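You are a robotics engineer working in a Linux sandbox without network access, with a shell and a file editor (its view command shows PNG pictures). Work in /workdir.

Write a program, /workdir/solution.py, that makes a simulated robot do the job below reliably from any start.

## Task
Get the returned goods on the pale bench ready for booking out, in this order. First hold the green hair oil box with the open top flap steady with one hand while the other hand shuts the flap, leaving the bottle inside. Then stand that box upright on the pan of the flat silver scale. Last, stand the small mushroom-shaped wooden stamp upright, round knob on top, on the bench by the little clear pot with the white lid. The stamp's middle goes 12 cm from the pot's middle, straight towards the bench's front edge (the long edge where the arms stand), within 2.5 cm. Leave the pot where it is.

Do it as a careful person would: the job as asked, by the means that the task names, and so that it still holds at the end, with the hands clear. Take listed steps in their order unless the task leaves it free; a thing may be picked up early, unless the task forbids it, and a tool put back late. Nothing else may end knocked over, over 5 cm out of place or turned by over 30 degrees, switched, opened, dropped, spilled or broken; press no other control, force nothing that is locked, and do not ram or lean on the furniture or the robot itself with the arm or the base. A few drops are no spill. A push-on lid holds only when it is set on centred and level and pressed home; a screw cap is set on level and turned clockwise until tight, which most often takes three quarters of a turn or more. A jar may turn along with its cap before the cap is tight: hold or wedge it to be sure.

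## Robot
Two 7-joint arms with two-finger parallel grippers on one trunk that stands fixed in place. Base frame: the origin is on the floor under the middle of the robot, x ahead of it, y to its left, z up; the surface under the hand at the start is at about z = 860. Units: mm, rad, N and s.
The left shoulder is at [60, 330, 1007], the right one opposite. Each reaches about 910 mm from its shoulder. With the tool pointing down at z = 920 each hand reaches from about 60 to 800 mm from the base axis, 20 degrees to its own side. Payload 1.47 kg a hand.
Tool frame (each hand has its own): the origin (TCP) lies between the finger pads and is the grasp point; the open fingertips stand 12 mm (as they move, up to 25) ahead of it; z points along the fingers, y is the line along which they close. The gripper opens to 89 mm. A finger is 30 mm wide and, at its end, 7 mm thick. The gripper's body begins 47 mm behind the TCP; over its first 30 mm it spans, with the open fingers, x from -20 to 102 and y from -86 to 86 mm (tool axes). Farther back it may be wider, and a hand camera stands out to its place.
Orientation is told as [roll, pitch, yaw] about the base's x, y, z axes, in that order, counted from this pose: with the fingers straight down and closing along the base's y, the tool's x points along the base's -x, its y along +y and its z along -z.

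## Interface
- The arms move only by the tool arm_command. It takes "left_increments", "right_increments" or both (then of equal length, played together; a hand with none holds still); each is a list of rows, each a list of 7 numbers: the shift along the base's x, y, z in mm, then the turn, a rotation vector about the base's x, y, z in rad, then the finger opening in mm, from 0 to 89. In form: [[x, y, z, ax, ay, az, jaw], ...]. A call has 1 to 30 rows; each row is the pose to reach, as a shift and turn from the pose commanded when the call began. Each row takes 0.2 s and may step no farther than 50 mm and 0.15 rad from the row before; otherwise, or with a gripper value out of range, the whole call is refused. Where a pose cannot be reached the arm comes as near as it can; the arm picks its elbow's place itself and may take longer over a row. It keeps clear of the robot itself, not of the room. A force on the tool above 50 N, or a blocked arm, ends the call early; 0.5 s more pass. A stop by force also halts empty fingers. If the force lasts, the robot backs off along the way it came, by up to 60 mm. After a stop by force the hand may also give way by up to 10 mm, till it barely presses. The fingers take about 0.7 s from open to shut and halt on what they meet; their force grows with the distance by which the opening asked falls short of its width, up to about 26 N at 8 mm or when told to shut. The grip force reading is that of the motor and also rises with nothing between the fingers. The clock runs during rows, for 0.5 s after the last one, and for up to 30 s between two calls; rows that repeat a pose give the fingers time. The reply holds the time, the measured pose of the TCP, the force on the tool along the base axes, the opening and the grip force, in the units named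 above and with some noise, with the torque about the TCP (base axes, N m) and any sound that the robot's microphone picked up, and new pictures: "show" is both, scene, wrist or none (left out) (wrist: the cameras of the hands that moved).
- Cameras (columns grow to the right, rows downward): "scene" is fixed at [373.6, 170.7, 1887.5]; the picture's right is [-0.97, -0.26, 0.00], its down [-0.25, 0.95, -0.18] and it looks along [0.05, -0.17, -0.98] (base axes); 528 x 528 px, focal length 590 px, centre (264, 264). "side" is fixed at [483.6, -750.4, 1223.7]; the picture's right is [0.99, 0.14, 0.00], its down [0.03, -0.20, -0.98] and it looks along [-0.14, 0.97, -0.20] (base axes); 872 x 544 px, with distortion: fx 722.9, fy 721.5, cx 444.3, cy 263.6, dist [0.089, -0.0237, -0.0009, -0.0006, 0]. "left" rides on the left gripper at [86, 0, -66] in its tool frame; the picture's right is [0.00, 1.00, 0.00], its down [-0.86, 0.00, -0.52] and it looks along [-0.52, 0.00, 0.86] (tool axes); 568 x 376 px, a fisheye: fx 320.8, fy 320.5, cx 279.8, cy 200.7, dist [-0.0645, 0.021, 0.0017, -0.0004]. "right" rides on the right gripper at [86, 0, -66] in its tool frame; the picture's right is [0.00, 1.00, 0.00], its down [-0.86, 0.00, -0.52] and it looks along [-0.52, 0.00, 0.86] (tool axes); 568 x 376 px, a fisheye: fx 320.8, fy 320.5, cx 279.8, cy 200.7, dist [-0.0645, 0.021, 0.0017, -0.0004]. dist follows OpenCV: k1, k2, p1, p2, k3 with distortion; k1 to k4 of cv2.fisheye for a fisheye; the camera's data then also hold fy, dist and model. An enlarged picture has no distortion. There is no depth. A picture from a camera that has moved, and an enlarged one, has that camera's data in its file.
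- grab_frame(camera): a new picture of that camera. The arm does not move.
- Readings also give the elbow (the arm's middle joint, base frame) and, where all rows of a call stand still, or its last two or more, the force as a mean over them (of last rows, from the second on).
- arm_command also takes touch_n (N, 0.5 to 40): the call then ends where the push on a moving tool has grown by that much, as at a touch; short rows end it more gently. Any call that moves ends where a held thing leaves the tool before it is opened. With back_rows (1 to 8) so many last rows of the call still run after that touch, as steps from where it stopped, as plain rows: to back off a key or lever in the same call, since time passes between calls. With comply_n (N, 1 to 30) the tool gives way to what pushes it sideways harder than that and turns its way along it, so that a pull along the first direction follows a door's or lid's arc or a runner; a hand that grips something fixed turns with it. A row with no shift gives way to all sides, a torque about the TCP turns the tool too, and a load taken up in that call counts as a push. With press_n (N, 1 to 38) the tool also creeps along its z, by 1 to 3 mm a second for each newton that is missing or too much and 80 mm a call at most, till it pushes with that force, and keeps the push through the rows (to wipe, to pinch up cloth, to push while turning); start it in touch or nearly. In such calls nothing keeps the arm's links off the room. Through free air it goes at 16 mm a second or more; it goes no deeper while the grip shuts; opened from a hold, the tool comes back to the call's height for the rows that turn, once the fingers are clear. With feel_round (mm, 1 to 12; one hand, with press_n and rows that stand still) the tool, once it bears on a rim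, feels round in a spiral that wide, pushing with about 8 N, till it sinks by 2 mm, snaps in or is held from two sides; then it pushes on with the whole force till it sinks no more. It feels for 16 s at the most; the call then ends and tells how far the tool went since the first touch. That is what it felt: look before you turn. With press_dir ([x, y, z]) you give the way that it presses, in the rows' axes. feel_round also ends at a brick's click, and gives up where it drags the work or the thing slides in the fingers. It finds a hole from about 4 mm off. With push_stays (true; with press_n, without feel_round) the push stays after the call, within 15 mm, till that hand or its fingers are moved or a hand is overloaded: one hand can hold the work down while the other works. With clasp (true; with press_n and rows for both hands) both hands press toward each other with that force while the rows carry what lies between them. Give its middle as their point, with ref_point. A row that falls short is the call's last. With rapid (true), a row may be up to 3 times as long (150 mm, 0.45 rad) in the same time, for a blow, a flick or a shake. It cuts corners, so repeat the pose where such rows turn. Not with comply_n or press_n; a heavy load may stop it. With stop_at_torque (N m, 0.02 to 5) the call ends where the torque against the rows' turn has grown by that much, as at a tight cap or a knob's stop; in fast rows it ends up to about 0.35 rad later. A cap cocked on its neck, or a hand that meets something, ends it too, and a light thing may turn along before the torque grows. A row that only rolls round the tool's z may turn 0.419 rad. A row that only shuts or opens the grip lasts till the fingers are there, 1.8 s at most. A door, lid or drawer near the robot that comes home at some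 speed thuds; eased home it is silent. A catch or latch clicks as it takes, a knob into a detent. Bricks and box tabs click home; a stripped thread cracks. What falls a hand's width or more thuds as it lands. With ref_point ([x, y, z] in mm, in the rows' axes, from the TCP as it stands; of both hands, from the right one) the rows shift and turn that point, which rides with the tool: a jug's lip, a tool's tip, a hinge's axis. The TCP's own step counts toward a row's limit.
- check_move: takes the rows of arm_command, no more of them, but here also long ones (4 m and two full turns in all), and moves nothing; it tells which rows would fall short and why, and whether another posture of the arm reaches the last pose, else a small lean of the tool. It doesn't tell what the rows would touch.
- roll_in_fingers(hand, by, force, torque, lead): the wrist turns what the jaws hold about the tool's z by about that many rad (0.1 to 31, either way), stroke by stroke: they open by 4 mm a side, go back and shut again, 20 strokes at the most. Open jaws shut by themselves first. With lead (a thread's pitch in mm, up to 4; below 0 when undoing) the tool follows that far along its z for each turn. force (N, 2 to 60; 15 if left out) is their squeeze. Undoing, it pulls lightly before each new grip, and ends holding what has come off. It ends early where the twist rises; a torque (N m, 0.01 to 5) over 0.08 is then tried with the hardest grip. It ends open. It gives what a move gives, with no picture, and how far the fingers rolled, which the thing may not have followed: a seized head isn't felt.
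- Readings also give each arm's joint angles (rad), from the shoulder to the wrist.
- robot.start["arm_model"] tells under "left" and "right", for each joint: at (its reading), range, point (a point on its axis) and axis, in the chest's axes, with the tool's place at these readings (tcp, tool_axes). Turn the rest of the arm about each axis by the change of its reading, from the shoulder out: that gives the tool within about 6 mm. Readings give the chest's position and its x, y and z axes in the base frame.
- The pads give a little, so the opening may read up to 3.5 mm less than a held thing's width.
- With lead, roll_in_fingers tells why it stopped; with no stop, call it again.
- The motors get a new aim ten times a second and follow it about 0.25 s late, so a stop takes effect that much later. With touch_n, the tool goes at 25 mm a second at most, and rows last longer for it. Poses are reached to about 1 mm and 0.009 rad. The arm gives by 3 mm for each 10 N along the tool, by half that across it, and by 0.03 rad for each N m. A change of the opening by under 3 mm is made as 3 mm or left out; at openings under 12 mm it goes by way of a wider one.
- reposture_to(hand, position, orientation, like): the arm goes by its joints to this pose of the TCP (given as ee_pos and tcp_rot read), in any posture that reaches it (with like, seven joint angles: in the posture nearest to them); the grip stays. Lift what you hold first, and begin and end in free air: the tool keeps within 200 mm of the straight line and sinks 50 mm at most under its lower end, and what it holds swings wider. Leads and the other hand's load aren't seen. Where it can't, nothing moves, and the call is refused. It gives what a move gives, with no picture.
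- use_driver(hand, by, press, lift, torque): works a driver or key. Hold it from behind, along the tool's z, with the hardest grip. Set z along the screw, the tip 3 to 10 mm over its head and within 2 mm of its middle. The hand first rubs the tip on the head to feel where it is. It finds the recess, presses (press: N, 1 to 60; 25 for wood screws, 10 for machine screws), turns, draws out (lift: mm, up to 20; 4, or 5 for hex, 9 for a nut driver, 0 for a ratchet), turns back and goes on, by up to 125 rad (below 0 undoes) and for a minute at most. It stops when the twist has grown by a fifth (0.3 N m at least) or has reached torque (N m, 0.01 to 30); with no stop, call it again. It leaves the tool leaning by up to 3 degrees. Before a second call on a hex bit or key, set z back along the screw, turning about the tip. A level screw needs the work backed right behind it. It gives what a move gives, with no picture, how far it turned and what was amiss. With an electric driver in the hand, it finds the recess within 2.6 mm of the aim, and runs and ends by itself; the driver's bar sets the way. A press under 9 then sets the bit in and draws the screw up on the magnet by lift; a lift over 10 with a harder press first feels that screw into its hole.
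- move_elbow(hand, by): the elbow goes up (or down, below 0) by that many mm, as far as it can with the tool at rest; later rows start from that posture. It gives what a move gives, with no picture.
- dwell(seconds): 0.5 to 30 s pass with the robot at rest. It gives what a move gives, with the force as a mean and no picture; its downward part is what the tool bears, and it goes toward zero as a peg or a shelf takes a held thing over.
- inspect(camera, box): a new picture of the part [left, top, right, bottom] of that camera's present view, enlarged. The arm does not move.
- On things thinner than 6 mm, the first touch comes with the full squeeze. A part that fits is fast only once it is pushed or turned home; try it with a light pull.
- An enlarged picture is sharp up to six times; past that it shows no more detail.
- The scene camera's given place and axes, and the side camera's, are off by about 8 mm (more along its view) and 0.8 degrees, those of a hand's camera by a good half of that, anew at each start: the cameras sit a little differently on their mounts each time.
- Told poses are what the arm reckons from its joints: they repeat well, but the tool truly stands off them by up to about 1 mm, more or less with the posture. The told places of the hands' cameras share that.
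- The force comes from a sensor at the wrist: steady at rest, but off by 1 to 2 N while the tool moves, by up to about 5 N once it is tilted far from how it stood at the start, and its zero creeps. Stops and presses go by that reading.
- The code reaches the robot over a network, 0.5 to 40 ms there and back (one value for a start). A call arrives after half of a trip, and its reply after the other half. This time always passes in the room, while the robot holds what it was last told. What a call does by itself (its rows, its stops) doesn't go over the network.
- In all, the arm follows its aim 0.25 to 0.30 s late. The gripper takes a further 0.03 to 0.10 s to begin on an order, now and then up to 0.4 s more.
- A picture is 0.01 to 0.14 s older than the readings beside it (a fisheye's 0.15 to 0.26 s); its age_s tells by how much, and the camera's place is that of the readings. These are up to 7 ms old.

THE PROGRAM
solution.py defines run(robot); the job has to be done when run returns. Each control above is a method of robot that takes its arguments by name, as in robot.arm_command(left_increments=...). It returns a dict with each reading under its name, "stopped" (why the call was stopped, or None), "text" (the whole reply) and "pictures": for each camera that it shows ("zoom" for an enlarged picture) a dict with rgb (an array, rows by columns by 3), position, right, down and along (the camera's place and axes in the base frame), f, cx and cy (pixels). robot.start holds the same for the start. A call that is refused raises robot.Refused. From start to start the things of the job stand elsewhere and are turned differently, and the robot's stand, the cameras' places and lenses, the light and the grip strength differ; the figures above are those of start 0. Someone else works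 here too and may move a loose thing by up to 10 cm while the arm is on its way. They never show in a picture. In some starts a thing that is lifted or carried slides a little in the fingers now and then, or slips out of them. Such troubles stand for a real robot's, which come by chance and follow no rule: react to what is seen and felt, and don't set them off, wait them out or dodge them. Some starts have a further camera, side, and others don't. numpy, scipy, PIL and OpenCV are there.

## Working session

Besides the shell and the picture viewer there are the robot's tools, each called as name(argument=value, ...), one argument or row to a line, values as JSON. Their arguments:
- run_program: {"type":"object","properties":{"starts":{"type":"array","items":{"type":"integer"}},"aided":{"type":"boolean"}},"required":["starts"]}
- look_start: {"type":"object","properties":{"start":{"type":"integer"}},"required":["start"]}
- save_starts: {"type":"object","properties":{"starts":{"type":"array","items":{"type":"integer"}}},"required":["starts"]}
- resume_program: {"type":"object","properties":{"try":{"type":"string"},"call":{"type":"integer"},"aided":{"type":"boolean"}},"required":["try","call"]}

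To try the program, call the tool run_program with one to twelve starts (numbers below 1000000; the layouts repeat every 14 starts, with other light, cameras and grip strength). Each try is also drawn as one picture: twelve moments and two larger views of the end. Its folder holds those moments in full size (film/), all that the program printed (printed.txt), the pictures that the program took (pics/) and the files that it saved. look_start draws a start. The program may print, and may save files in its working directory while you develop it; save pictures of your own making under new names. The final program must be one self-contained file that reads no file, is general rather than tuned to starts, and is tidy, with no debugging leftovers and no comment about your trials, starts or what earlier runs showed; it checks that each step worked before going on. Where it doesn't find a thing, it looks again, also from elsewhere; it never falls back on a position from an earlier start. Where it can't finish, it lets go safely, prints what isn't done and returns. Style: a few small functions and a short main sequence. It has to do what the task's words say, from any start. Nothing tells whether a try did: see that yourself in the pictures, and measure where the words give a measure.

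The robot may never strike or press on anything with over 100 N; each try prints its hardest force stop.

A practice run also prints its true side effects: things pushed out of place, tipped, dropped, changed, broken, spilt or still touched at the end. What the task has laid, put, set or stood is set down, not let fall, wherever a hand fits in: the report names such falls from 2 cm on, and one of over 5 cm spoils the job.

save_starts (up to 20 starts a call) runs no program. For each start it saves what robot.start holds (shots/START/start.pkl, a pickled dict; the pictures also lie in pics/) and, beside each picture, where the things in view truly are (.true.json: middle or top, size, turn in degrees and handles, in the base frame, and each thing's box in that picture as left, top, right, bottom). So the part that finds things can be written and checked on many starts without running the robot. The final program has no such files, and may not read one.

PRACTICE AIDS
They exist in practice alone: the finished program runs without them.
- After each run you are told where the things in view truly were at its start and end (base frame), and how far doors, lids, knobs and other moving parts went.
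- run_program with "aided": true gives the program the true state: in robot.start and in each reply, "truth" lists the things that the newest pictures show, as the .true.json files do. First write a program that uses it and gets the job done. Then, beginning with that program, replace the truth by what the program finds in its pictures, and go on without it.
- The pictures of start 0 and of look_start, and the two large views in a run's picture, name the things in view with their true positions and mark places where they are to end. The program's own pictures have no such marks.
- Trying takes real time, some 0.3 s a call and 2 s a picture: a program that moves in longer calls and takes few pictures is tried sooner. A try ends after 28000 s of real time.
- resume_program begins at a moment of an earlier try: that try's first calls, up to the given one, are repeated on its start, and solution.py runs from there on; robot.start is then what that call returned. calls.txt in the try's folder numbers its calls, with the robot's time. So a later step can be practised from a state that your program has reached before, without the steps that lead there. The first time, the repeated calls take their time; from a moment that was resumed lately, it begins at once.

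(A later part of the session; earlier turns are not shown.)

```bash
cd /workdir; cat > tools_list.py <<'E'
import pickle,json,glob,sys
for i in map(int,sys.argv[1:]):
    s=pickle.load(open(f'shots/{i}/start.pkl','rb'))
    T={}
    for f in glob.glob(f'shots/{i}/pics/*.true.json'):
        for t in json.load(open(f))['things']:
            T.setdefault(t['name'],t)
    print('==',i,list(s['pictures']),'L',s['left_ee_pos'],s['left_tcp_rot'],'R',s['right_ee_pos'],s['right_tcp_rot'],s['chest position'], 'scene',s['pictures']['scene']['position'],s['pictures']['scene']['f'])
    for n,t in sorted(T.items()):
        print('   ',n,{k:v for k,v in t.items() if k not in('name','box','moves','shut_open')})
E
python3 tools_list.py $(seq 0 19)
```

```text
== 0 ['scene', 'right', 'left', 'side'] L [324.4, 218.9, 1255.7] [-0.002, 0.0, -0.002] R [301.3, -108.8, 1283.0] [0.0, -0.002, 0.0] [-0.0, -0.1, 1007.0] scene [ 373.6  170.7 1887.5] 590.0
    bench front strip {'top': [370.0, -50.0, 860.0], 'size': [1460.0, 240.0], 'yaw': -90.0}
    check scale pan {'top': [598.0, 250.0, 878.0], 'size': [146.0, 140.0], 'yaw': -90.0}
    check scale tare button {'centre': [494.0, 195.0, 879.0], 'handles': [[494.0, 195.0, 881.0]], 'axis': [0.0, 0.0, -1.0], 'now': -0.0}
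    hair oil box flap {'centre': [410.0, 126.0, 1037.0], 'handles': [[410.0, 130.0, 1055.0]], 'axis': [-1.0, 0.0, 0.0], 'pivot': [410.0, 122.0, 1013.0], 'now': 100.0}
    hair oil flask {'centre': [410.0, 100.0, 933.0], 'size': [49.0, 38.0, 141.0], 'yaw': 0.0, 'tilt': 0, 'foot_top_z': [863.0, 1004.0]}
    returned hair oil box {'centre': [410.0, 100.0, 936.0], 'size': [56.0, 45.0, 152.0], 'yaw': 0.0, 'tilt': 0, 'foot_top_z': [860.0, 1012.0]}
    rubber stamp {'centre': [664.0, 35.0, 899.0], 'size': [62.0, 32.0, 78.0], 'yaw': -90.0, 'tilt': 0, 'foot_top_z': [860.0, 938.0], 'handles': [[664.0, 35.0, 921.0]]}
== 1 ['scene', 'right', 'left', 'side'] L [274.2, 166.1, 1295.7] [0.0, 0.0, 0.0] R [309.7, -84.8, 1259.2] [0.0, 0.0, -0.002] [0.0, -0.1, 1007.0] scene [ 730.1  -79.8 1848.4] 520.6
    bench front strip {'top': [420.0, -50.0, 860.0], 'size': [1460.0, 240.0], 'yaw': -90.0}
    check scale pan {'top': [648.0, 250.0, 878.0], 'size': [146.0, 140.0], 'yaw': -90.0}
    hair oil box flap {'centre': [460.0, 126.0, 1037.0], 'handles': [[460.0, 130.0, 1055.0]], 'axis': [-1.0, 0.0, 0.0], 'pivot': [460.0, 122.0, 1013.0], 'now': 100.0}
    hair oil flask {'centre': [460.0, 100.0, 933.0], 'size': [49.0, 38.0, 141.0], 'yaw': 0.0, 'tilt': 0, 'foot_top_z': [863.0, 1004.0]}
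    returned hair oil box {'centre': [460.0, 100.0, 936.0], 'size': [56.0, 45.0, 152.0], 'yaw': 0.0, 'tilt': 0, 'foot_top_z': [860.0, 1012.0]}
    rubber stamp {'centre': [625.0, 116.0, 899.0], 'size': [62.0, 32.0, 78.0], 'yaw': -90.0, 'tilt': 0, 'foot_top_z': [860.0, 938.0], 'handles': [[625.0, 116.0, 921.0]]}
== 2 ['scene', 'right', 'left', 'side'] L [260.2, 187.1, 1252.7] [0.0, -0.003, 0.0] R [378.1, -101.9, 1210.7] [0.0, 0.0, 0.0] [-0.1, 0.2, 1006.9] scene [ 731.5  -74.7 1854. ] 533.2
    bench front strip {'top': [420.0, -50.0, 860.0], 'size': [1460.0, 240.0], 'yaw': -90.0}
    check scale pan {'top': [648.0, 250.0, 878.0], 'size': [146.0, 140.0], 'yaw': -90.0}
    hair oil box flap {'centre': [460.0, 126.0, 1037.0], 'handles': [[460.0, 130.0, 1055.0]], 'axis': [-1.0, 0.0, 0.0], 'pivot': [460.0, 122.0, 1013.0], 'now': 100.0}
    hair oil flask {'centre': [460.0, 100.0, 933.0], 'size': [49.0, 38.0, 141.0], 'yaw': 0.0, 'tilt': 0, 'foot_top_z': [863.0, 1004.0]}
    returned hair oil box {'centre': [460.0, 100.0, 936.0], 'size': [56.0, 45.0, 152.0], 'yaw': 0.0, 'tilt': 0, 'foot_top_z': [860.0, 1012.0]}
    rubber stamp {'centre': [733.0, 8.0, 899.0], 'size': [62.0, 32.0, 78.0], 'yaw': -90.0, 'tilt': 0, 'foot_top_z': [860.0, 938.0], 'handles': [[733.0, 8.0, 921.0]]}
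    sample pot {'centre': [600.0, -190.0, 880.0], 'size': [45.0, 45.0, 40.0], 'yaw': -90.0, 'tilt': 0, 'foot_top_z': [860.0, 900.0]}
    sample pot lid {'centre': [600.0, -190.0, 897.0], 'size': [51.0, 51.0, 12.0], 'yaw': -90.0, 'tilt': 0, 'foot_top_z': [891.0, 903.0]}
== 3 ['scene', 'right', 'left', 'side'] L [316.8, 231.3, 1215.9] [-0.002, 0.0, 0.002] R [386.0, -65.3, 1166.2] [0.0, 0.0, 0.0] [-0.1, -0.2, 1006.9] scene [ 587.6 -220.9 1839.6] 500.7
    bench front strip {'top': [370.0, -50.0, 860.0], 'size': [1460.0, 240.0], 'yaw': -90.0}
    check scale {'centre': [580.0, 250.0, 869.0], 'size': [170.0, 220.0, 18.0], 'yaw': -90.0, 'tilt': 0, 'foot_top_z': [860.0, 878.0]}
    check scale pan {'top': [598.0, 250.0, 878.0], 'size': [146.0, 140.0], 'yaw': -90.0}
    check scale tare button {'centre': [494.0, 195.0, 879.0], 'handles': [[494.0, 195.0, 881.0]], 'axis': [0.0, 0.0, -1.0], 'now': -0.0}
    hair oil box flap {'centre': [410.0, 126.0, 1037.0], 'handles': [[410.0, 130.0, 1055.0]], 'axis': [-1.0, 0.0, 0.0], 'pivot': [410.0, 123.0, 1013.0], 'now': 100.0}
    hair oil flask {'centre': [410.0, 100.0, 933.0], 'size': [49.0, 38.0, 141.0], 'yaw': 0.0, 'tilt': 0, 'foot_top_z': [863.0, 1004.0]}
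    returned hair oil box {'centre': [410.0, 100.0, 936.0], 'size': [56.0, 45.0, 152.0], 'yaw': 0.0, 'tilt': 0, 'foot_top_z': [860.0, 1012.0]}
    rubber stamp {'centre': [614.0, 77.0, 899.0], 'size': [62.0, 32.0, 78.0], 'yaw': -90.0, 'tilt': 0, 'foot_top_z': [860.0, 938.0], 'handles': [[614.0, 77.0, 921.0]]}
    sample pot {'centre': [550.0, -190.0, 880.0], 'size': [45.0, 45.0, 40.0], 'yaw': -90.0, 'tilt': 0, 'foot_top_z': [860.0, 900.0]}
    sample pot lid {'centre': [550.0, -190.0, 897.0], 'size': [51.0, 51.0, 12.0], 'yaw': -90.0, 'tilt': 0, 'foot_top_z': [891.0, 903.0]}
== 4 ['scene', 'right', 'left', 'side'] L [330.4, 209.9, 1208.4] [-0.002, -0.002, -0.001] R [382.3, -85.6, 1194.9] [0.0, 0.0, 0.0] [0.2, -0.2, 1007.0] scene [ 732.    10.1 1854.8] 598.5
    bench front strip {'top': [420.0, -50.0, 860.0], 'size': [1460.0, 240.0], 'yaw': -90.0}
    check scale pan {'top': [648.0, 250.0, 878.0], 'size': [146.0, 140.0], 'yaw': -90.0}
    check scale tare button {'centre': [544.0, 195.0, 879.0], 'handles': [[544.0, 195.0, 881.0]], 'axis': [0.0, 0.0, -1.0], 'now': -0.0}
    hair oil box flap {'centre': [460.0, 126.0, 1037.0], 'handles': [[460.0, 130.0, 1055.0]], 'axis': [-1.0, 0.0, 0.0], 'pivot': [460.0, 122.0, 1013.0], 'now': 100.0}
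    hair oil flask {'centre': [460.0, 100.0, 933.0], 'size': [49.0, 38.0, 141.0], 'yaw': 0.0, 'tilt': 0, 'foot_top_z': [863.0, 1004.0]}
    returned hair oil box {'centre': [460.0, 100.0, 936.0], 'size': [56.0, 45.0, 152.0], 'yaw': 0.0, 'tilt': 0, 'foot_top_z': [860.0, 1012.0]}
    rubber stamp {'centre': [675.0, 71.0, 899.0], 'size': [62.0, 32.0, 78.0], 'yaw': -90.0, 'tilt': 0, 'foot_top_z': [860.0, 938.0], 'handles': [[675.0, 71.0, 921.0]]}
    sample pot {'centre': [600.0, -190.0, 880.0], 'size': [45.0, 45.0, 40.0], 'yaw': -90.0, 'tilt': 0, 'foot_top_z': [860.0, 900.0]}
    sample pot lid {'centre': [600.0, -190.0, 897.0], 'size': [51.0, 51.0, 12.0], 'yaw': -90.0, 'tilt': 0, 'foot_top_z': [891.0, 903.0]}
== 5 ['scene', 'right', 'left', 'side'] L [383.2, 259.4, 1191.7] [0.0, 0.0, 0.0] R [309.6, -81.6, 1262.7] [0.0, 0.0, 0.0] [-0.1, 0.1, 1006.9] scene [ 503.2   -9.5 1902.1] 495.0
    bench front strip {'top': [420.0, -50.0, 860.0], 'size': [1460.0, 240.0], 'yaw': -90.0}
    check scale {'centre': [630.0, 250.0, 869.0], 'size': [170.0, 220.0, 18.0], 'yaw': -90.0, 'tilt': 0, 'foot_top_z': [860.0, 878.0]}
    check scale pan {'top': [648.0, 250.0, 878.0], 'size': [146.0, 140.0], 'yaw': -90.0}
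    check scale tare button {'centre': [544.0, 195.0, 879.0], 'handles': [[544.0, 195.0, 881.0]], 'axis': [0.0, 0.0, -1.0], 'now': -0.0}
    hair oil box flap {'centre': [460.0, 126.0, 1037.0], 'handles': [[460.0, 130.0, 1055.0]], 'axis': [-1.0, 0.0, 0.0], 'pivot': [460.0, 122.0, 1013.0], 'now': 100.0}
    hair oil flask {'centre': [460.0, 100.0, 933.0], 'size': [49.0, 38.0, 141.0], 'yaw': 0.0, 'tilt': 0, 'foot_top_z': [863.0, 1004.0]}
    old yellow offer ticket {'centre': [630.0, 420.0, 860.0], 'size': [94.0, 42.0, 1.0], 'yaw': -102.0, 'tilt': 0, 'foot_top_z': [860.0, 861.0]}
    return slip card {'centre': [490.0, 500.0, 860.0], 'size': [127.0, 76.0, 1.0], 'yaw': -90.0, 'tilt': 0, 'foot_top_z': [860.0, 861.0]}
    returned hair oil box {'centre': [460.0, 100.0, 936.0], 'size': [56.0, 45.0, 152.0], 'yaw': 0.0, 'tilt': 0, 'foot_top_z': [860.0, 1012.0]}
    rubber stamp {'centre': [729.0, 99.0, 899.0], 'size': [62.0, 32.0, 78.0], 'yaw': -90.0, 'tilt': 0, 'foot_top_z': [860.0, 938.0], 'handles': [[729.0, 99.0, 921.0]]}
== 6 ['scene', 'right', 'left', 'side'] L [356.7, 161.2, 1234.4] [0.0, 0.0, 0.0] R [305.5, -97.0, 1289.3] [-0.002, 0.001, -0.002] [-0.0, 0.1, 1006.9] scene [ 664.9  204.  1826. ] 606.1
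    bench front strip {'top': [370.0, -100.0, 860.0], 'size': [1460.0, 240.0], 'yaw': -90.0}
    check scale {'centre': [580.0, 200.0, 869.0], 'size': [170.0, 220.0, 18.0], 'yaw': -90.0, 'tilt': 0, 'foot_top_z': [860.0, 878.0]}
    check scale pan {'top': [598.0, 200.0, 878.0], 'size': [146.0, 140.0], 'yaw': -90.0}
    check scale tare button {'centre': [494.0, 145.0, 879.0], 'handles': [[494.0, 145.0, 881.0]], 'axis': [0.0, 0.0, -1.0], 'now': -0.0}
    hair oil box flap {'centre': [410.0, 76.0, 1037.0], 'handles': [[410.0, 80.0, 1055.0]], 'axis': [-1.0, 0.0, 0.0], 'pivot': [410.0, 73.0, 1013.0], 'now': 100.0}
    hair oil flask {'centre': [410.0, 50.0, 933.0], 'size': [49.0, 38.0, 141.0], 'yaw': 0.0, 'tilt': 0, 'foot_top_z': [863.0, 1004.0]}
    returned hair oil box {'centre': [410.0, 50.0, 936.0], 'size': [56.0, 45.0, 152.0], 'yaw': 0.0, 'tilt': 0, 'foot_top_z': [860.0, 1012.0]}
    rubber stamp {'centre': [614.0, -3.0, 899.0], 'size': [62.0, 32.0, 78.0], 'yaw': -90.0, 'tilt': 0, 'foot_top_z': [860.0, 938.0], 'handles': [[614.0, -3.0, 921.0]]}
== 7 ['scene', 'right', 'left', 'side'] L [255.0, 195.1, 1236.1] [-0.002, -0.002, 0.0] R [379.5, -97.0, 1190.1] [0.0, 0.0, 0.0] [0.1, 0.1, 1007.1] scene [ 517.8  -33.7 1896.4] 558.8
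    bench front strip {'top': [420.0, -50.0, 860.0], 'size': [1460.0, 240.0], 'yaw': -90.0}
    check scale pan {'top': [648.0, 250.0, 878.0], 'size': [146.0, 140.0], 'yaw': -90.0}
    hair oil box flap {'centre': [460.0, 126.0, 1037.0], 'handles': [[460.0, 130.0, 1055.0]], 'axis': [-1.0, 0.0, 0.0], 'pivot': [460.0, 122.0, 1013.0], 'now': 100.0}
    hair oil flask {'centre': [460.0, 100.0, 933.0], 'size': [49.0, 38.0, 141.0], 'yaw': 0.0, 'tilt': 0, 'foot_top_z': [863.0, 1004.0]}
    returned hair oil box {'centre': [460.0, 100.0, 936.0], 'size': [56.0, 45.0, 152.0], 'yaw': 0.0, 'tilt': 0, 'foot_top_z': [860.0, 1012.0]}
    rubber stamp {'centre': [642.0, 100.0, 899.0], 'size': [62.0, 32.0, 78.0], 'yaw': -90.0, 'tilt': 0, 'foot_top_z': [860.0, 938.0], 'handles': [[642.0, 100.0, 921.0]]}
    sample pot {'centre': [600.0, -190.0, 880.0], 'size': [45.0, 45.0, 40.0], 'yaw': -90.0, 'tilt': 0, 'foot_top_z': [860.0, 900.0]}
    sample pot lid {'centre': [600.0, -190.0, 897.0], 'size': [51.0, 51.0, 12.0], 'yaw': -90.0, 'tilt': 0, 'foot_top_z': [891.0, 903.0]}
== 8 ['scene', 'right', 'left', 'side'] L [319.9, 226.1, 1209.9] [0.002, 0.002, 0.0] R [308.0, -85.9, 1265.1] [0.0, 0.0, -0.002] [-0.1, -0.1, 1007.2] scene [ 755.4   66.8 1849.1] 581.1
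    bench front strip {'top': [420.0, 0.0, 860.0], 'size': [1460.0, 240.0], 'yaw': -90.0}
    check scale pan {'top': [648.0, 300.0, 878.0], 'size': [146.0, 140.0], 'yaw': -90.0}
    check scale tare button {'centre': [544.0, 245.0, 879.0], 'handles': [[544.0, 245.0, 881.0]], 'axis': [0.0, 0.0, -1.0], 'now': -0.0}
    hair oil box flap {'centre': [460.0, 176.0, 1037.0], 'handles': [[460.0, 180.0, 1055.0]], 'axis': [-1.0, 0.0, 0.0], 'pivot': [460.0, 172.0, 1013.0], 'now': 100.0}
    hair oil flask {'centre': [460.0, 150.0, 933.0], 'size': [49.0, 38.0, 141.0], 'yaw': 0.0, 'tilt': 0, 'foot_top_z': [863.0, 1004.0]}
    returned hair oil box {'centre': [460.0, 150.0, 936.0], 'size': [56.0, 45.0, 152.0], 'yaw': 0.0, 'tilt': 0, 'foot_top_z': [860.0, 1012.0]}
    rubber stamp {'centre': [712.0, 79.0, 899.0], 'size': [62.0, 32.0, 78.0], 'yaw': -90.0, 'tilt': 0, 'foot_top_z': [860.0, 938.0], 'handles': [[712.0, 79.0, 921.0]]}
== 9 ['scene', 'right', 'left', 'side'] L [301.0, 250.1, 1190.8] [0.0, 0.0, 0.0] R [385.0, -72.0, 1195.7] [0.0, 0.0, 0.0] [0.1, 0.1, 1007.0] scene [ 446.3 -115.1 1907.8] 571.4
    bench front strip {'top': [370.0, -50.0, 860.0], 'size': [1460.0, 240.0], 'yaw': -90.0}
    check scale {'centre': [580.0, 250.0, 869.0], 'size': [170.0, 220.0, 18.0], 'yaw': -90.0, 'tilt': 0, 'foot_top_z': [860.0, 878.0]}
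    check scale pan {'top': [598.0, 250.0, 878.0], 'size': [146.0, 140.0], 'yaw': -90.0}
    check scale tare button {'centre': [494.0, 195.0, 879.0], 'handles': [[494.0, 195.0, 881.0]], 'axis': [0.0, 0.0, -1.0], 'now': -0.0}
    hair oil box flap {'centre': [410.0, 126.0, 1037.0], 'handles': [[410.0, 130.0, 1055.0]], 'axis': [-1.0, 0.0, 0.0], 'pivot': [410.0, 123.0, 1013.0], 'now': 100.0}
    hair oil flask {'centre': [410.0, 100.0, 933.0], 'size': [49.0, 38.0, 141.0], 'yaw': 0.0, 'tilt': 0, 'foot_top_z': [863.0, 1004.0]}
    return slip card {'centre': [440.0, 500.0, 860.0], 'size': [127.0, 76.0, 1.0], 'yaw': -90.0, 'tilt': 0, 'foot_top_z': [860.0, 861.0]}
    returned hair oil box {'centre': [410.0, 100.0, 936.0], 'size': [56.0, 45.0, 152.0], 'yaw': 0.0, 'tilt': 0, 'foot_top_z': [860.0, 1012.0]}
    rubber stamp {'centre': [720.0, 208.0, 899.0], 'size': [62.0, 32.0, 78.0], 'yaw': -90.0, 'tilt': 0, 'foot_top_z': [860.0, 938.0], 'handles': [[720.0, 208.0, 921.0]]}
    sample pot {'centre': [550.0, -190.0, 880.0], 'size': [45.0, 45.0, 40.0], 'yaw': -90.0, 'tilt': 0, 'foot_top_z': [860.0, 900.0]}
    sample pot lid {'centre': [550.0, -190.0, 897.0], 'size': [51.0, 51.0, 12.0], 'yaw': -90.0, 'tilt': 0, 'foot_top_z': [891.0, 903.0]}
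== 10 ['scene', 'right', 'left', 'side'] L [301.1, 250.3, 1261.9] [0.0, 0.0, 0.0] R [317.5, -43.3, 1166.0] [0.0, 0.0, 0.0] [0.1, -0.1, 1006.8] scene [ 715.5  208.1 1863. ] 586.9
    bench front strip {'top': [370.0, 0.0, 860.0], 'size': [1460.0, 240.0], 'yaw': -90.0}
    check scale pan {'top': [598.0, 300.0, 878.0], 'size': [146.0, 140.0], 'yaw': -90.0}
    check scale tare button {'centre': [494.0, 245.0, 879.0], 'handles': [[494.0, 245.0, 881.0]], 'axis': [0.0, 0.0, -1.0], 'now': -0.0}
    hair oil box flap {'centre': [410.0, 176.0, 1037.0], 'handles': [[410.0, 180.0, 1055.0]], 'axis': [-1.0, 0.0, 0.0], 'pivot': [410.0, 173.0, 1013.0], 'now': 100.0}
    hair oil flask {'centre': [410.0, 150.0, 933.0], 'size': [49.0, 38.0, 141.0], 'yaw': 0.0, 'tilt': 0, 'foot_top_z': [863.0, 1004.0]}
    returned hair oil box {'centre': [410.0, 150.0, 936.0], 'size': [56.0, 45.0, 152.0], 'yaw': 0.0, 'tilt': 0, 'foot_top_z': [860.0, 1012.0]}
    rubber stamp {'centre': [703.0, 107.0, 899.0], 'size': [62.0, 32.0, 78.0], 'yaw': -90.0, 'tilt': 0, 'foot_top_z': [860.0, 938.0], 'handles': [[703.0, 107.0, 921.0]]}
    sample pot {'centre': [550.0, -140.0, 880.0], 'size': [45.0, 45.0, 40.0], 'yaw': -90.0, 'tilt': 0, 'foot_top_z': [860.0, 900.0]}
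    sample pot lid {'centre': [550.0, -140.0, 897.0], 'size': [51.0, 51.0, 12.0], 'yaw': -90.0, 'tilt': 0, 'foot_top_z': [891.0, 903.0]}
== 11 ['scene', 'right', 'left', 'side'] L [262.8, 183.5, 1288.1] [0.0, 0.0, 0.0] R [373.5, -118.4, 1195.2] [0.0, -0.002, 0.0] [-0.1, -0.1, 1007.1] scene [ 440.7  192.6 1898.6] 584.4
    bench front strip {'top': [370.0, -50.0, 860.0], 'size': [1460.0, 240.0], 'yaw': -90.0}
    check scale pan {'top': [598.0, 250.0, 878.0], 'size': [146.0, 140.0], 'yaw': -90.0}
    hair oil box flap {'centre': [410.0, 126.0, 1037.0], 'handles': [[410.0, 130.0, 1055.0]], 'axis': [-1.0, 0.0, 0.0], 'pivot': [410.0, 122.0, 1013.0], 'now': 100.0}
    hair oil flask {'centre': [410.0, 100.0, 933.0], 'size': [49.0, 38.0, 141.0], 'yaw': 0.0, 'tilt': 0, 'foot_top_z': [863.0, 1004.0]}
    returned hair oil box {'centre': [410.0, 100.0, 936.0], 'size': [56.0, 45.0, 152.0], 'yaw': 0.0, 'tilt': 0, 'foot_top_z': [860.0, 1012.0]}
    rubber stamp {'centre': [706.0, 6.0, 899.0], 'size': [62.0, 32.0, 78.0], 'yaw': -90.0, 'tilt': 0, 'foot_top_z': [860.0, 938.0], 'handles': [[706.0, 6.0, 921.0]]}
    sample pot {'centre': [550.0, -190.0, 880.0], 'size': [45.0, 45.0, 40.0], 'yaw': -90.0, 'tilt': 0, 'foot_top_z': [860.0, 900.0]}
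    sample pot lid {'centre': [550.0, -190.0, 897.0], 'size': [51.0, 51.0, 12.0], 'yaw': -90.0, 'tilt': 0, 'foot_top_z': [891.0, 903.0]}
== 12 ['scene', 'right', 'left', 'side'] L [351.5, 174.5, 1254.2] [0.0, 0.0, 0.001] R [373.7, -117.0, 1236.5] [0.0, 0.0, 0.0] [0.2, -0.0, 1007.0] scene [ 515.3  143.5 1892.5] 495.5
    bench front strip {'top': [420.0, -50.0, 860.0], 'size': [1460.0, 240.0], 'yaw': -90.0}
    check scale pan {'top': [648.0, 250.0, 878.0], 'size': [146.0, 140.0], 'yaw': -90.0}
    check scale tare button {'centre': [544.0, 195.0, 879.0], 'handles': [[544.0, 195.0, 881.0]], 'axis': [0.0, 0.0, -1.0], 'now': -0.0}
    hair oil box flap {'centre': [460.0, 126.0, 1037.0], 'handles': [[460.0, 130.0, 1055.0]], 'axis': [-1.0, 0.0, 0.0], 'pivot': [460.0, 122.0, 1013.0], 'now': 100.0}
    hair oil flask {'centre': [460.0, 100.0, 933.0], 'size': [49.0, 38.0, 141.0], 'yaw': 0.0, 'tilt': 0, 'foot_top_z': [863.0, 1004.0]}
    returned hair oil box {'centre': [460.0, 100.0, 936.0], 'size': [56.0, 45.0, 152.0], 'yaw': 0.0, 'tilt': 0, 'foot_top_z': [860.0, 1012.0]}
    rubber stamp {'centre': [715.0, 109.0, 899.0], 'size': [62.0, 32.0, 78.0], 'yaw': -90.0, 'tilt': 0, 'foot_top_z': [860.0, 938.0], 'handles': [[715.0, 109.0, 921.0]]}
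    sample pot {'centre': [600.0, -190.0, 880.0], 'size': [45.0, 45.0, 40.0], 'yaw': -90.0, 'tilt': 0, 'foot_top_z': [860.0, 900.0]}
    sample pot lid {'centre': [600.0, -190.0, 897.0], 'size': [51.0, 51.0, 12.0], 'yaw': -90.0, 'tilt': 0, 'foot_top_z': [891.0, 903.0]}
== 13 ['scene', 'right', 'left', 'side'] L [368.8, 280.5, 1191.1] [0.002, -0.003, 0.005] R [383.5, -80.0, 1200.2] [0.0, 0.0, -0.002] [-0.0, -0.1, 1006.8] scene [ 445.4  -84.5 1892.4] 541.0
    bench front strip {'top': [370.0, -50.0, 860.0], 'size': [1460.0, 240.0], 'yaw': -90.0}
    check scale {'centre': [580.0, 250.0, 869.0], 'size': [170.0, 220.0, 18.0], 'yaw': -90.0, 'tilt': 0, 'foot_top_z': [860.0, 878.0]}
    check scale pan {'top': [598.0, 250.0, 878.0], 'size': [146.0, 140.0], 'yaw': -90.0}
    check scale tare button {'centre': [494.0, 195.0, 879.0], 'handles': [[494.0, 195.0, 881.0]], 'axis': [0.0, 0.0, -1.0], 'now': -0.0}
    hair oil box flap {'centre': [410.0, 126.0, 1037.0], 'handles': [[410.0, 130.0, 1055.0]], 'axis': [-1.0, 0.0, 0.0], 'pivot': [410.0, 122.0, 1013.0], 'now': 100.0}
    hair oil flask {'centre': [410.0, 100.0, 933.0], 'size': [49.0, 38.0, 141.0], 'yaw': 0.0, 'tilt': 0, 'foot_top_z': [863.0, 1004.0]}
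    old yellow offer ticket {'centre': [580.0, 420.0, 860.0], 'size': [94.0, 42.0, 1.0], 'yaw': -102.0, 'tilt': 0, 'foot_top_z': [860.0, 861.0]}
    return slip card {'centre': [440.0, 500.0, 860.0], 'size': [127.0, 76.0, 1.0], 'yaw': -90.0, 'tilt': 0, 'foot_top_z': [860.0, 861.0]}
    returned hair oil box {'centre': [410.0, 100.0, 936.0], 'size': [56.0, 45.0, 152.0], 'yaw': 0.0, 'tilt': 0, 'foot_top_z': [860.0, 1012.0]}
    rubber stamp {'centre': [614.0, 86.0, 899.0], 'size': [62.0, 32.0, 78.0], 'yaw': -90.0, 'tilt': 0, 'foot_top_z': [860.0, 938.0], 'handles': [[614.0, 86.0, 921.0]]}
    sample pot {'centre': [550.0, -190.0, 880.0], 'size': [45.0, 45.0, 40.0], 'yaw': -90.0, 'tilt': 0, 'foot_top_z': [860.0, 900.0]}
    sample pot lid {'centre': [550.0, -190.0, 897.0], 'size': [51.0, 51.0, 12.0], 'yaw': -90.0, 'tilt': 0, 'foot_top_z': [891.0, 903.0]}
== 14 ['scene', 'right', 'left', 'side'] L [342.4, 190.8, 1233.2] [0.0, 0.0, 0.004] R [370.5, -127.2, 1243.7] [0.0, 0.0, 0.0] [-0.0, 0.1, 1007.0] scene [ 621.  -212.6 1831.1] 497.0
    bench front strip {'top': [370.0, -50.0, 860.0], 'size': [1460.0, 240.0], 'yaw': -90.0}
    check scale {'centre': [580.0, 250.0, 869.0], 'size': [170.0, 220.0, 18.0], 'yaw': -90.0, 'tilt': 0, 'foot_top_z': [860.0, 878.0]}
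    check scale pan {'top': [598.0, 250.0, 878.0], 'size': [146.0, 140.0], 'yaw': -90.0}
    check scale tare button {'centre': [494.0, 195.0, 879.0], 'handles': [[494.0, 195.0, 881.0]], 'axis': [0.0, 0.0, -1.0], 'now': -0.0}
    hair oil box flap {'centre': [410.0, 126.0, 1037.0], 'handles': [[410.0, 130.0, 1055.0]], 'axis': [-1.0, 0.0, 0.0], 'pivot': [410.0, 123.0, 1013.0], 'now': 100.0}
    hair oil flask {'centre': [410.0, 100.0, 933.0], 'size': [49.0, 38.0, 141.0], 'yaw': 0.0, 'tilt': 0, 'foot_top_z': [863.0, 1004.0]}
    returned hair oil box {'centre': [410.0, 100.0, 936.0], 'size': [56.0, 45.0, 152.0], 'yaw': 0.0, 'tilt': 0, 'foot_top_z': [860.0, 1012.0]}
    rubber stamp {'centre': [664.0, 35.0, 899.0], 'size': [62.0, 32.0, 78.0], 'yaw': -90.0, 'tilt': 0, 'foot_top_z': [860.0, 938.0], 'handles': [[664.0, 35.0, 921.0]]}
    sample pot {'centre': [550.0, -190.0, 880.0], 'size': [45.0, 45.0, 40.0], 'yaw': -90.0, 'tilt': 0, 'foot_top_z': [860.0, 900.0]}
    sample pot lid {'centre': [550.0, -190.0, 897.0], 'size': [51.0, 51.0, 12.0], 'yaw': -90.0, 'tilt': 0, 'foot_top_z': [891.0, 903.0]}
== 15 ['scene', 'right', 'left', 'side'] L [336.4, 199.3, 1232.3] [-0.003, 0.002, -0.003] R [376.3, -109.1, 1219.8] [0.0, 0.0, -0.002] [0.2, 0.0, 1006.9] scene [ 772.7  -48.  1836.7] 548.6
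    bench front strip {'top': [420.0, -50.0, 860.0], 'size': [1460.0, 240.0], 'yaw': -90.0}
    check scale pan {'top': [648.0, 250.0, 878.0], 'size': [146.0, 140.0], 'yaw': -90.0}
    check scale tare button {'centre': [544.0, 195.0, 879.0], 'handles': [[544.0, 195.0, 881.0]], 'axis': [0.0, 0.0, -1.0], 'now': -0.0}
    hair oil box flap {'centre': [460.0, 126.0, 1037.0], 'handles': [[460.0, 130.0, 1055.0]], 'axis': [-1.0, 0.0, 0.0], 'pivot': [460.0, 122.0, 1013.0], 'now': 100.0}
    hair oil flask {'centre': [460.0, 100.0, 933.0], 'size': [49.0, 38.0, 141.0], 'yaw': 0.0, 'tilt': 0, 'foot_top_z': [863.0, 1004.0]}
    returned hair oil box {'centre': [460.0, 100.0, 936.0], 'size': [56.0, 45.0, 152.0], 'yaw': 0.0, 'tilt': 0, 'foot_top_z': [860.0, 1012.0]}
    rubber stamp {'centre': [625.0, 116.0, 899.0], 'size': [62.0, 32.0, 78.0], 'yaw': -90.0, 'tilt': 0, 'foot_top_z': [860.0, 938.0], 'handles': [[625.0, 116.0, 921.0]]}
    sample pot {'centre': [600.0, -190.0, 880.0], 'size': [45.0, 45.0, 40.0], 'yaw': -90.0, 'tilt': 0, 'foot_top_z': [860.0, 900.0]}
    sample pot lid {'centre': [600.0, -190.0, 897.0], 'size': [51.0, 51.0, 12.0], 'yaw': -90.0, 'tilt': 0, 'foot_top_z': [891.0, 903.0]}
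== 16 ['scene', 'right', 'left', 'side'] L [274.3, 165.3, 1280.7] [0.0, 0.0, 0.0] R [307.8, -88.0, 1266.8] [0.0, 0.0, 0.0] [-0.1, -0.2, 1007.1] scene [ 447.1  -15.3 1900.1] 503.9
    bench front strip {'top': [420.0, -50.0, 860.0], 'size': [1460.0, 240.0], 'yaw': -90.0}
    check scale pan {'top': [648.0, 250.0, 878.0], 'size': [146.0, 140.0], 'yaw': -90.0}
    hair oil box flap {'centre': [460.0, 126.0, 1037.0], 'handles': [[460.0, 130.0, 1055.0]], 'axis': [-1.0, 0.0, 0.0], 'pivot': [460.0, 122.0, 1013.0], 'now': 100.0}
    hair oil flask {'centre': [460.0, 100.0, 933.0], 'size': [49.0, 38.0, 141.0], 'yaw': 0.0, 'tilt': 0, 'foot_top_z': [863.0, 1004.0]}
    returned hair oil box {'centre': [460.0, 100.0, 936.0], 'size': [56.0, 45.0, 152.0], 'yaw': 0.0, 'tilt': 0, 'foot_top_z': [860.0, 1012.0]}
    rubber stamp {'centre': [733.0, 8.0, 899.0], 'size': [62.0, 32.0, 78.0], 'yaw': -90.0, 'tilt': 0, 'foot_top_z': [860.0, 938.0], 'handles': [[733.0, 8.0, 921.0]]}
== 17 ['scene', 'right', 'left', 'side'] L [327.3, 215.1, 1285.0] [0.002, 0.0, 0.0] R [373.2, -117.8, 1204.8] [0.0, 0.0, 0.002] [-0.0, -0.1, 1007.1] scene [ 391.  -121.5 2240.7] 725.3
    bench front strip {'top': [370.0, -50.0, 860.0], 'size': [1460.0, 240.0], 'yaw': -90.0}
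    check scale pan {'top': [598.0, 250.0, 878.0], 'size': [146.0, 140.0], 'yaw': -90.0}
    check scale tare button {'centre': [494.0, 195.0, 879.0], 'handles': [[494.0, 195.0, 881.0]], 'axis': [0.0, 0.0, -1.0], 'now': -0.0}
    hair oil box flap {'centre': [410.0, 126.0, 1037.0], 'handles': [[410.0, 130.0, 1055.0]], 'axis': [-1.0, 0.0, 0.0], 'pivot': [410.0, 122.0, 1013.0], 'now': 100.0}
    hair oil flask {'centre': [410.0, 100.0, 933.0], 'size': [49.0, 38.0, 141.0], 'yaw': 0.0, 'tilt': 0, 'foot_top_z': [863.0, 1004.0]}
    returned hair oil box {'centre': [410.0, 100.0, 936.0], 'size': [56.0, 45.0, 152.0], 'yaw': 0.0, 'tilt': 0, 'foot_top_z': [860.0, 1012.0]}
    rubber stamp {'centre': [614.0, 77.0, 899.0], 'size': [62.0, 32.0, 78.0], 'yaw': -90.0, 'tilt': 0, 'foot_top_z': [860.0, 938.0], 'handles': [[614.0, 77.0, 921.0]]}
    sample pot {'centre': [550.0, -190.0, 880.0], 'size': [45.0, 45.0, 40.0], 'yaw': -90.0, 'tilt': 0, 'foot_top_z': [860.0, 900.0]}
    sample pot lid {'centre': [550.0, -190.0, 897.0], 'size': [51.0, 51.0, 12.0], 'yaw': -90.0, 'tilt': 0, 'foot_top_z': [891.0, 903.0]}
== 18 ['scene', 'right', 'left', 'side'] L [347.2, 180.5, 1252.8] [0.0, -0.002, -0.002] R [308.6, -83.8, 1291.0] [0.002, -0.002, 0.002] [0.1, -0.1, 1006.9] scene [ 740.    57.3 1852.7] 582.2
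    bench front strip {'top': [420.0, -50.0, 860.0], 'size': [1460.0, 240.0], 'yaw': -90.0}
    check scale pan {'top': [648.0, 250.0, 878.0], 'size': [146.0, 140.0], 'yaw': -90.0}
    check scale tare button {'centre': [544.0, 195.0, 879.0], 'handles': [[544.0, 195.0, 881.0]], 'axis': [0.0, 0.0, -1.0], 'now': -0.0}
    hair oil box flap {'centre': [460.0, 126.0, 1037.0], 'handles': [[460.0, 130.0, 1055.0]], 'axis': [-1.0, 0.0, 0.0], 'pivot': [460.0, 122.0, 1013.0], 'now': 100.0}
    hair oil flask {'centre': [460.0, 100.0, 933.0], 'size': [49.0, 38.0, 141.0], 'yaw': 0.0, 'tilt': 0, 'foot_top_z': [863.0, 1004.0]}
    returned hair oil box {'centre': [460.0, 100.0, 936.0], 'size': [56.0, 45.0, 152.0], 'yaw': 0.0, 'tilt': 0, 'foot_top_z': [860.0, 1012.0]}
    rubber stamp {'centre': [675.0, 71.0, 899.0], 'size': [62.0, 32.0, 78.0], 'yaw': -90.0, 'tilt': 0, 'foot_top_z': [860.0, 938.0], 'handles': [[675.0, 71.0, 921.0]]}
== 19 ['scene', 'right', 'left', 'side'] L [314.4, 233.8, 1268.4] [0.0, 0.0, 0.0] R [310.1, -80.4, 1270.5] [0.0, 0.0, 0.0] [-0.0, -0.1, 1006.9] scene [ 600.6  -49.7 1889.8] 508.1
    bench front strip {'top': [420.0, -50.0, 860.0], 'size': [1460.0, 240.0], 'yaw': -90.0}
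    check scale pan {'top': [648.0, 250.0, 878.0], 'size': [146.0, 140.0], 'yaw': -90.0}
    hair oil box flap {'centre': [460.0, 126.0, 1037.0], 'handles': [[460.0, 130.0, 1055.0]], 'axis': [-1.0, 0.0, 0.0], 'pivot': [460.0, 122.0, 1013.0], 'now': 100.0}
    hair oil flask {'centre': [460.0, 100.0, 933.0], 'size': [49.0, 38.0, 141.0], 'yaw': 0.0, 'tilt': 0, 'foot_top_z': [863.0, 1004.0]}
    returned hair oil box {'centre': [460.0, 100.0, 936.0], 'size': [56.0, 45.0, 152.0], 'yaw': 0.0, 'tilt': 0, 'foot_top_z': [860.0, 1012.0]}
    rubber stamp {'centre': [729.0, 99.0, 899.0], 'size': [62.0, 32.0, 78.0], 'yaw': -90.0, 'tilt': 0, 'foot_top_z': [860.0, 938.0], 'handles': [[729.0, 99.0, 921.0]]}
```

```bash
cd /workdir; mkdir -p v; python3 -c "
import pickle,numpy as np,cv2
ims=[]
for i in range(20):
    s=pickle.load(open(f'shots/{i}/start.pkl','rb'))
    im=s['pictures']['scene']['rgb'][:,:,::-1].copy()
    print(im.shape)
    im=cv2.resize(im,(480,480))
    cv2.putText(im,str(i),(5,25),0,0.9,(0,0,255),2)
    ims.append(im)
for k in range(2):
    sub=ims[k*12:k*12+12]
    while len(sub)%4: sub.append(np.zeros_like(ims[0]))
    cv2.imwrite(f'v/scenes{k}.png',np.vstack([np.hstack(sub[j:j+4]) for j in range(0,len(sub),4)]))
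"
```

```text
(528, 528, 3)
(528, 528, 3)
(528, 528, 3)
(528, 528, 3)
(528, 528, 3)
(528, 528, 3)
(528, 528, 3)
(528, 528, 3)
(528, 528, 3)
(528, 528, 3)
(528, 528, 3)
(528, 528, 3)
(528, 528, 3)
(528, 528, 3)
(528, 528, 3)
(528, 528, 3)
(528, 528, 3)
(528, 528, 3)
(528, 528, 3)
(528, 528, 3)
```

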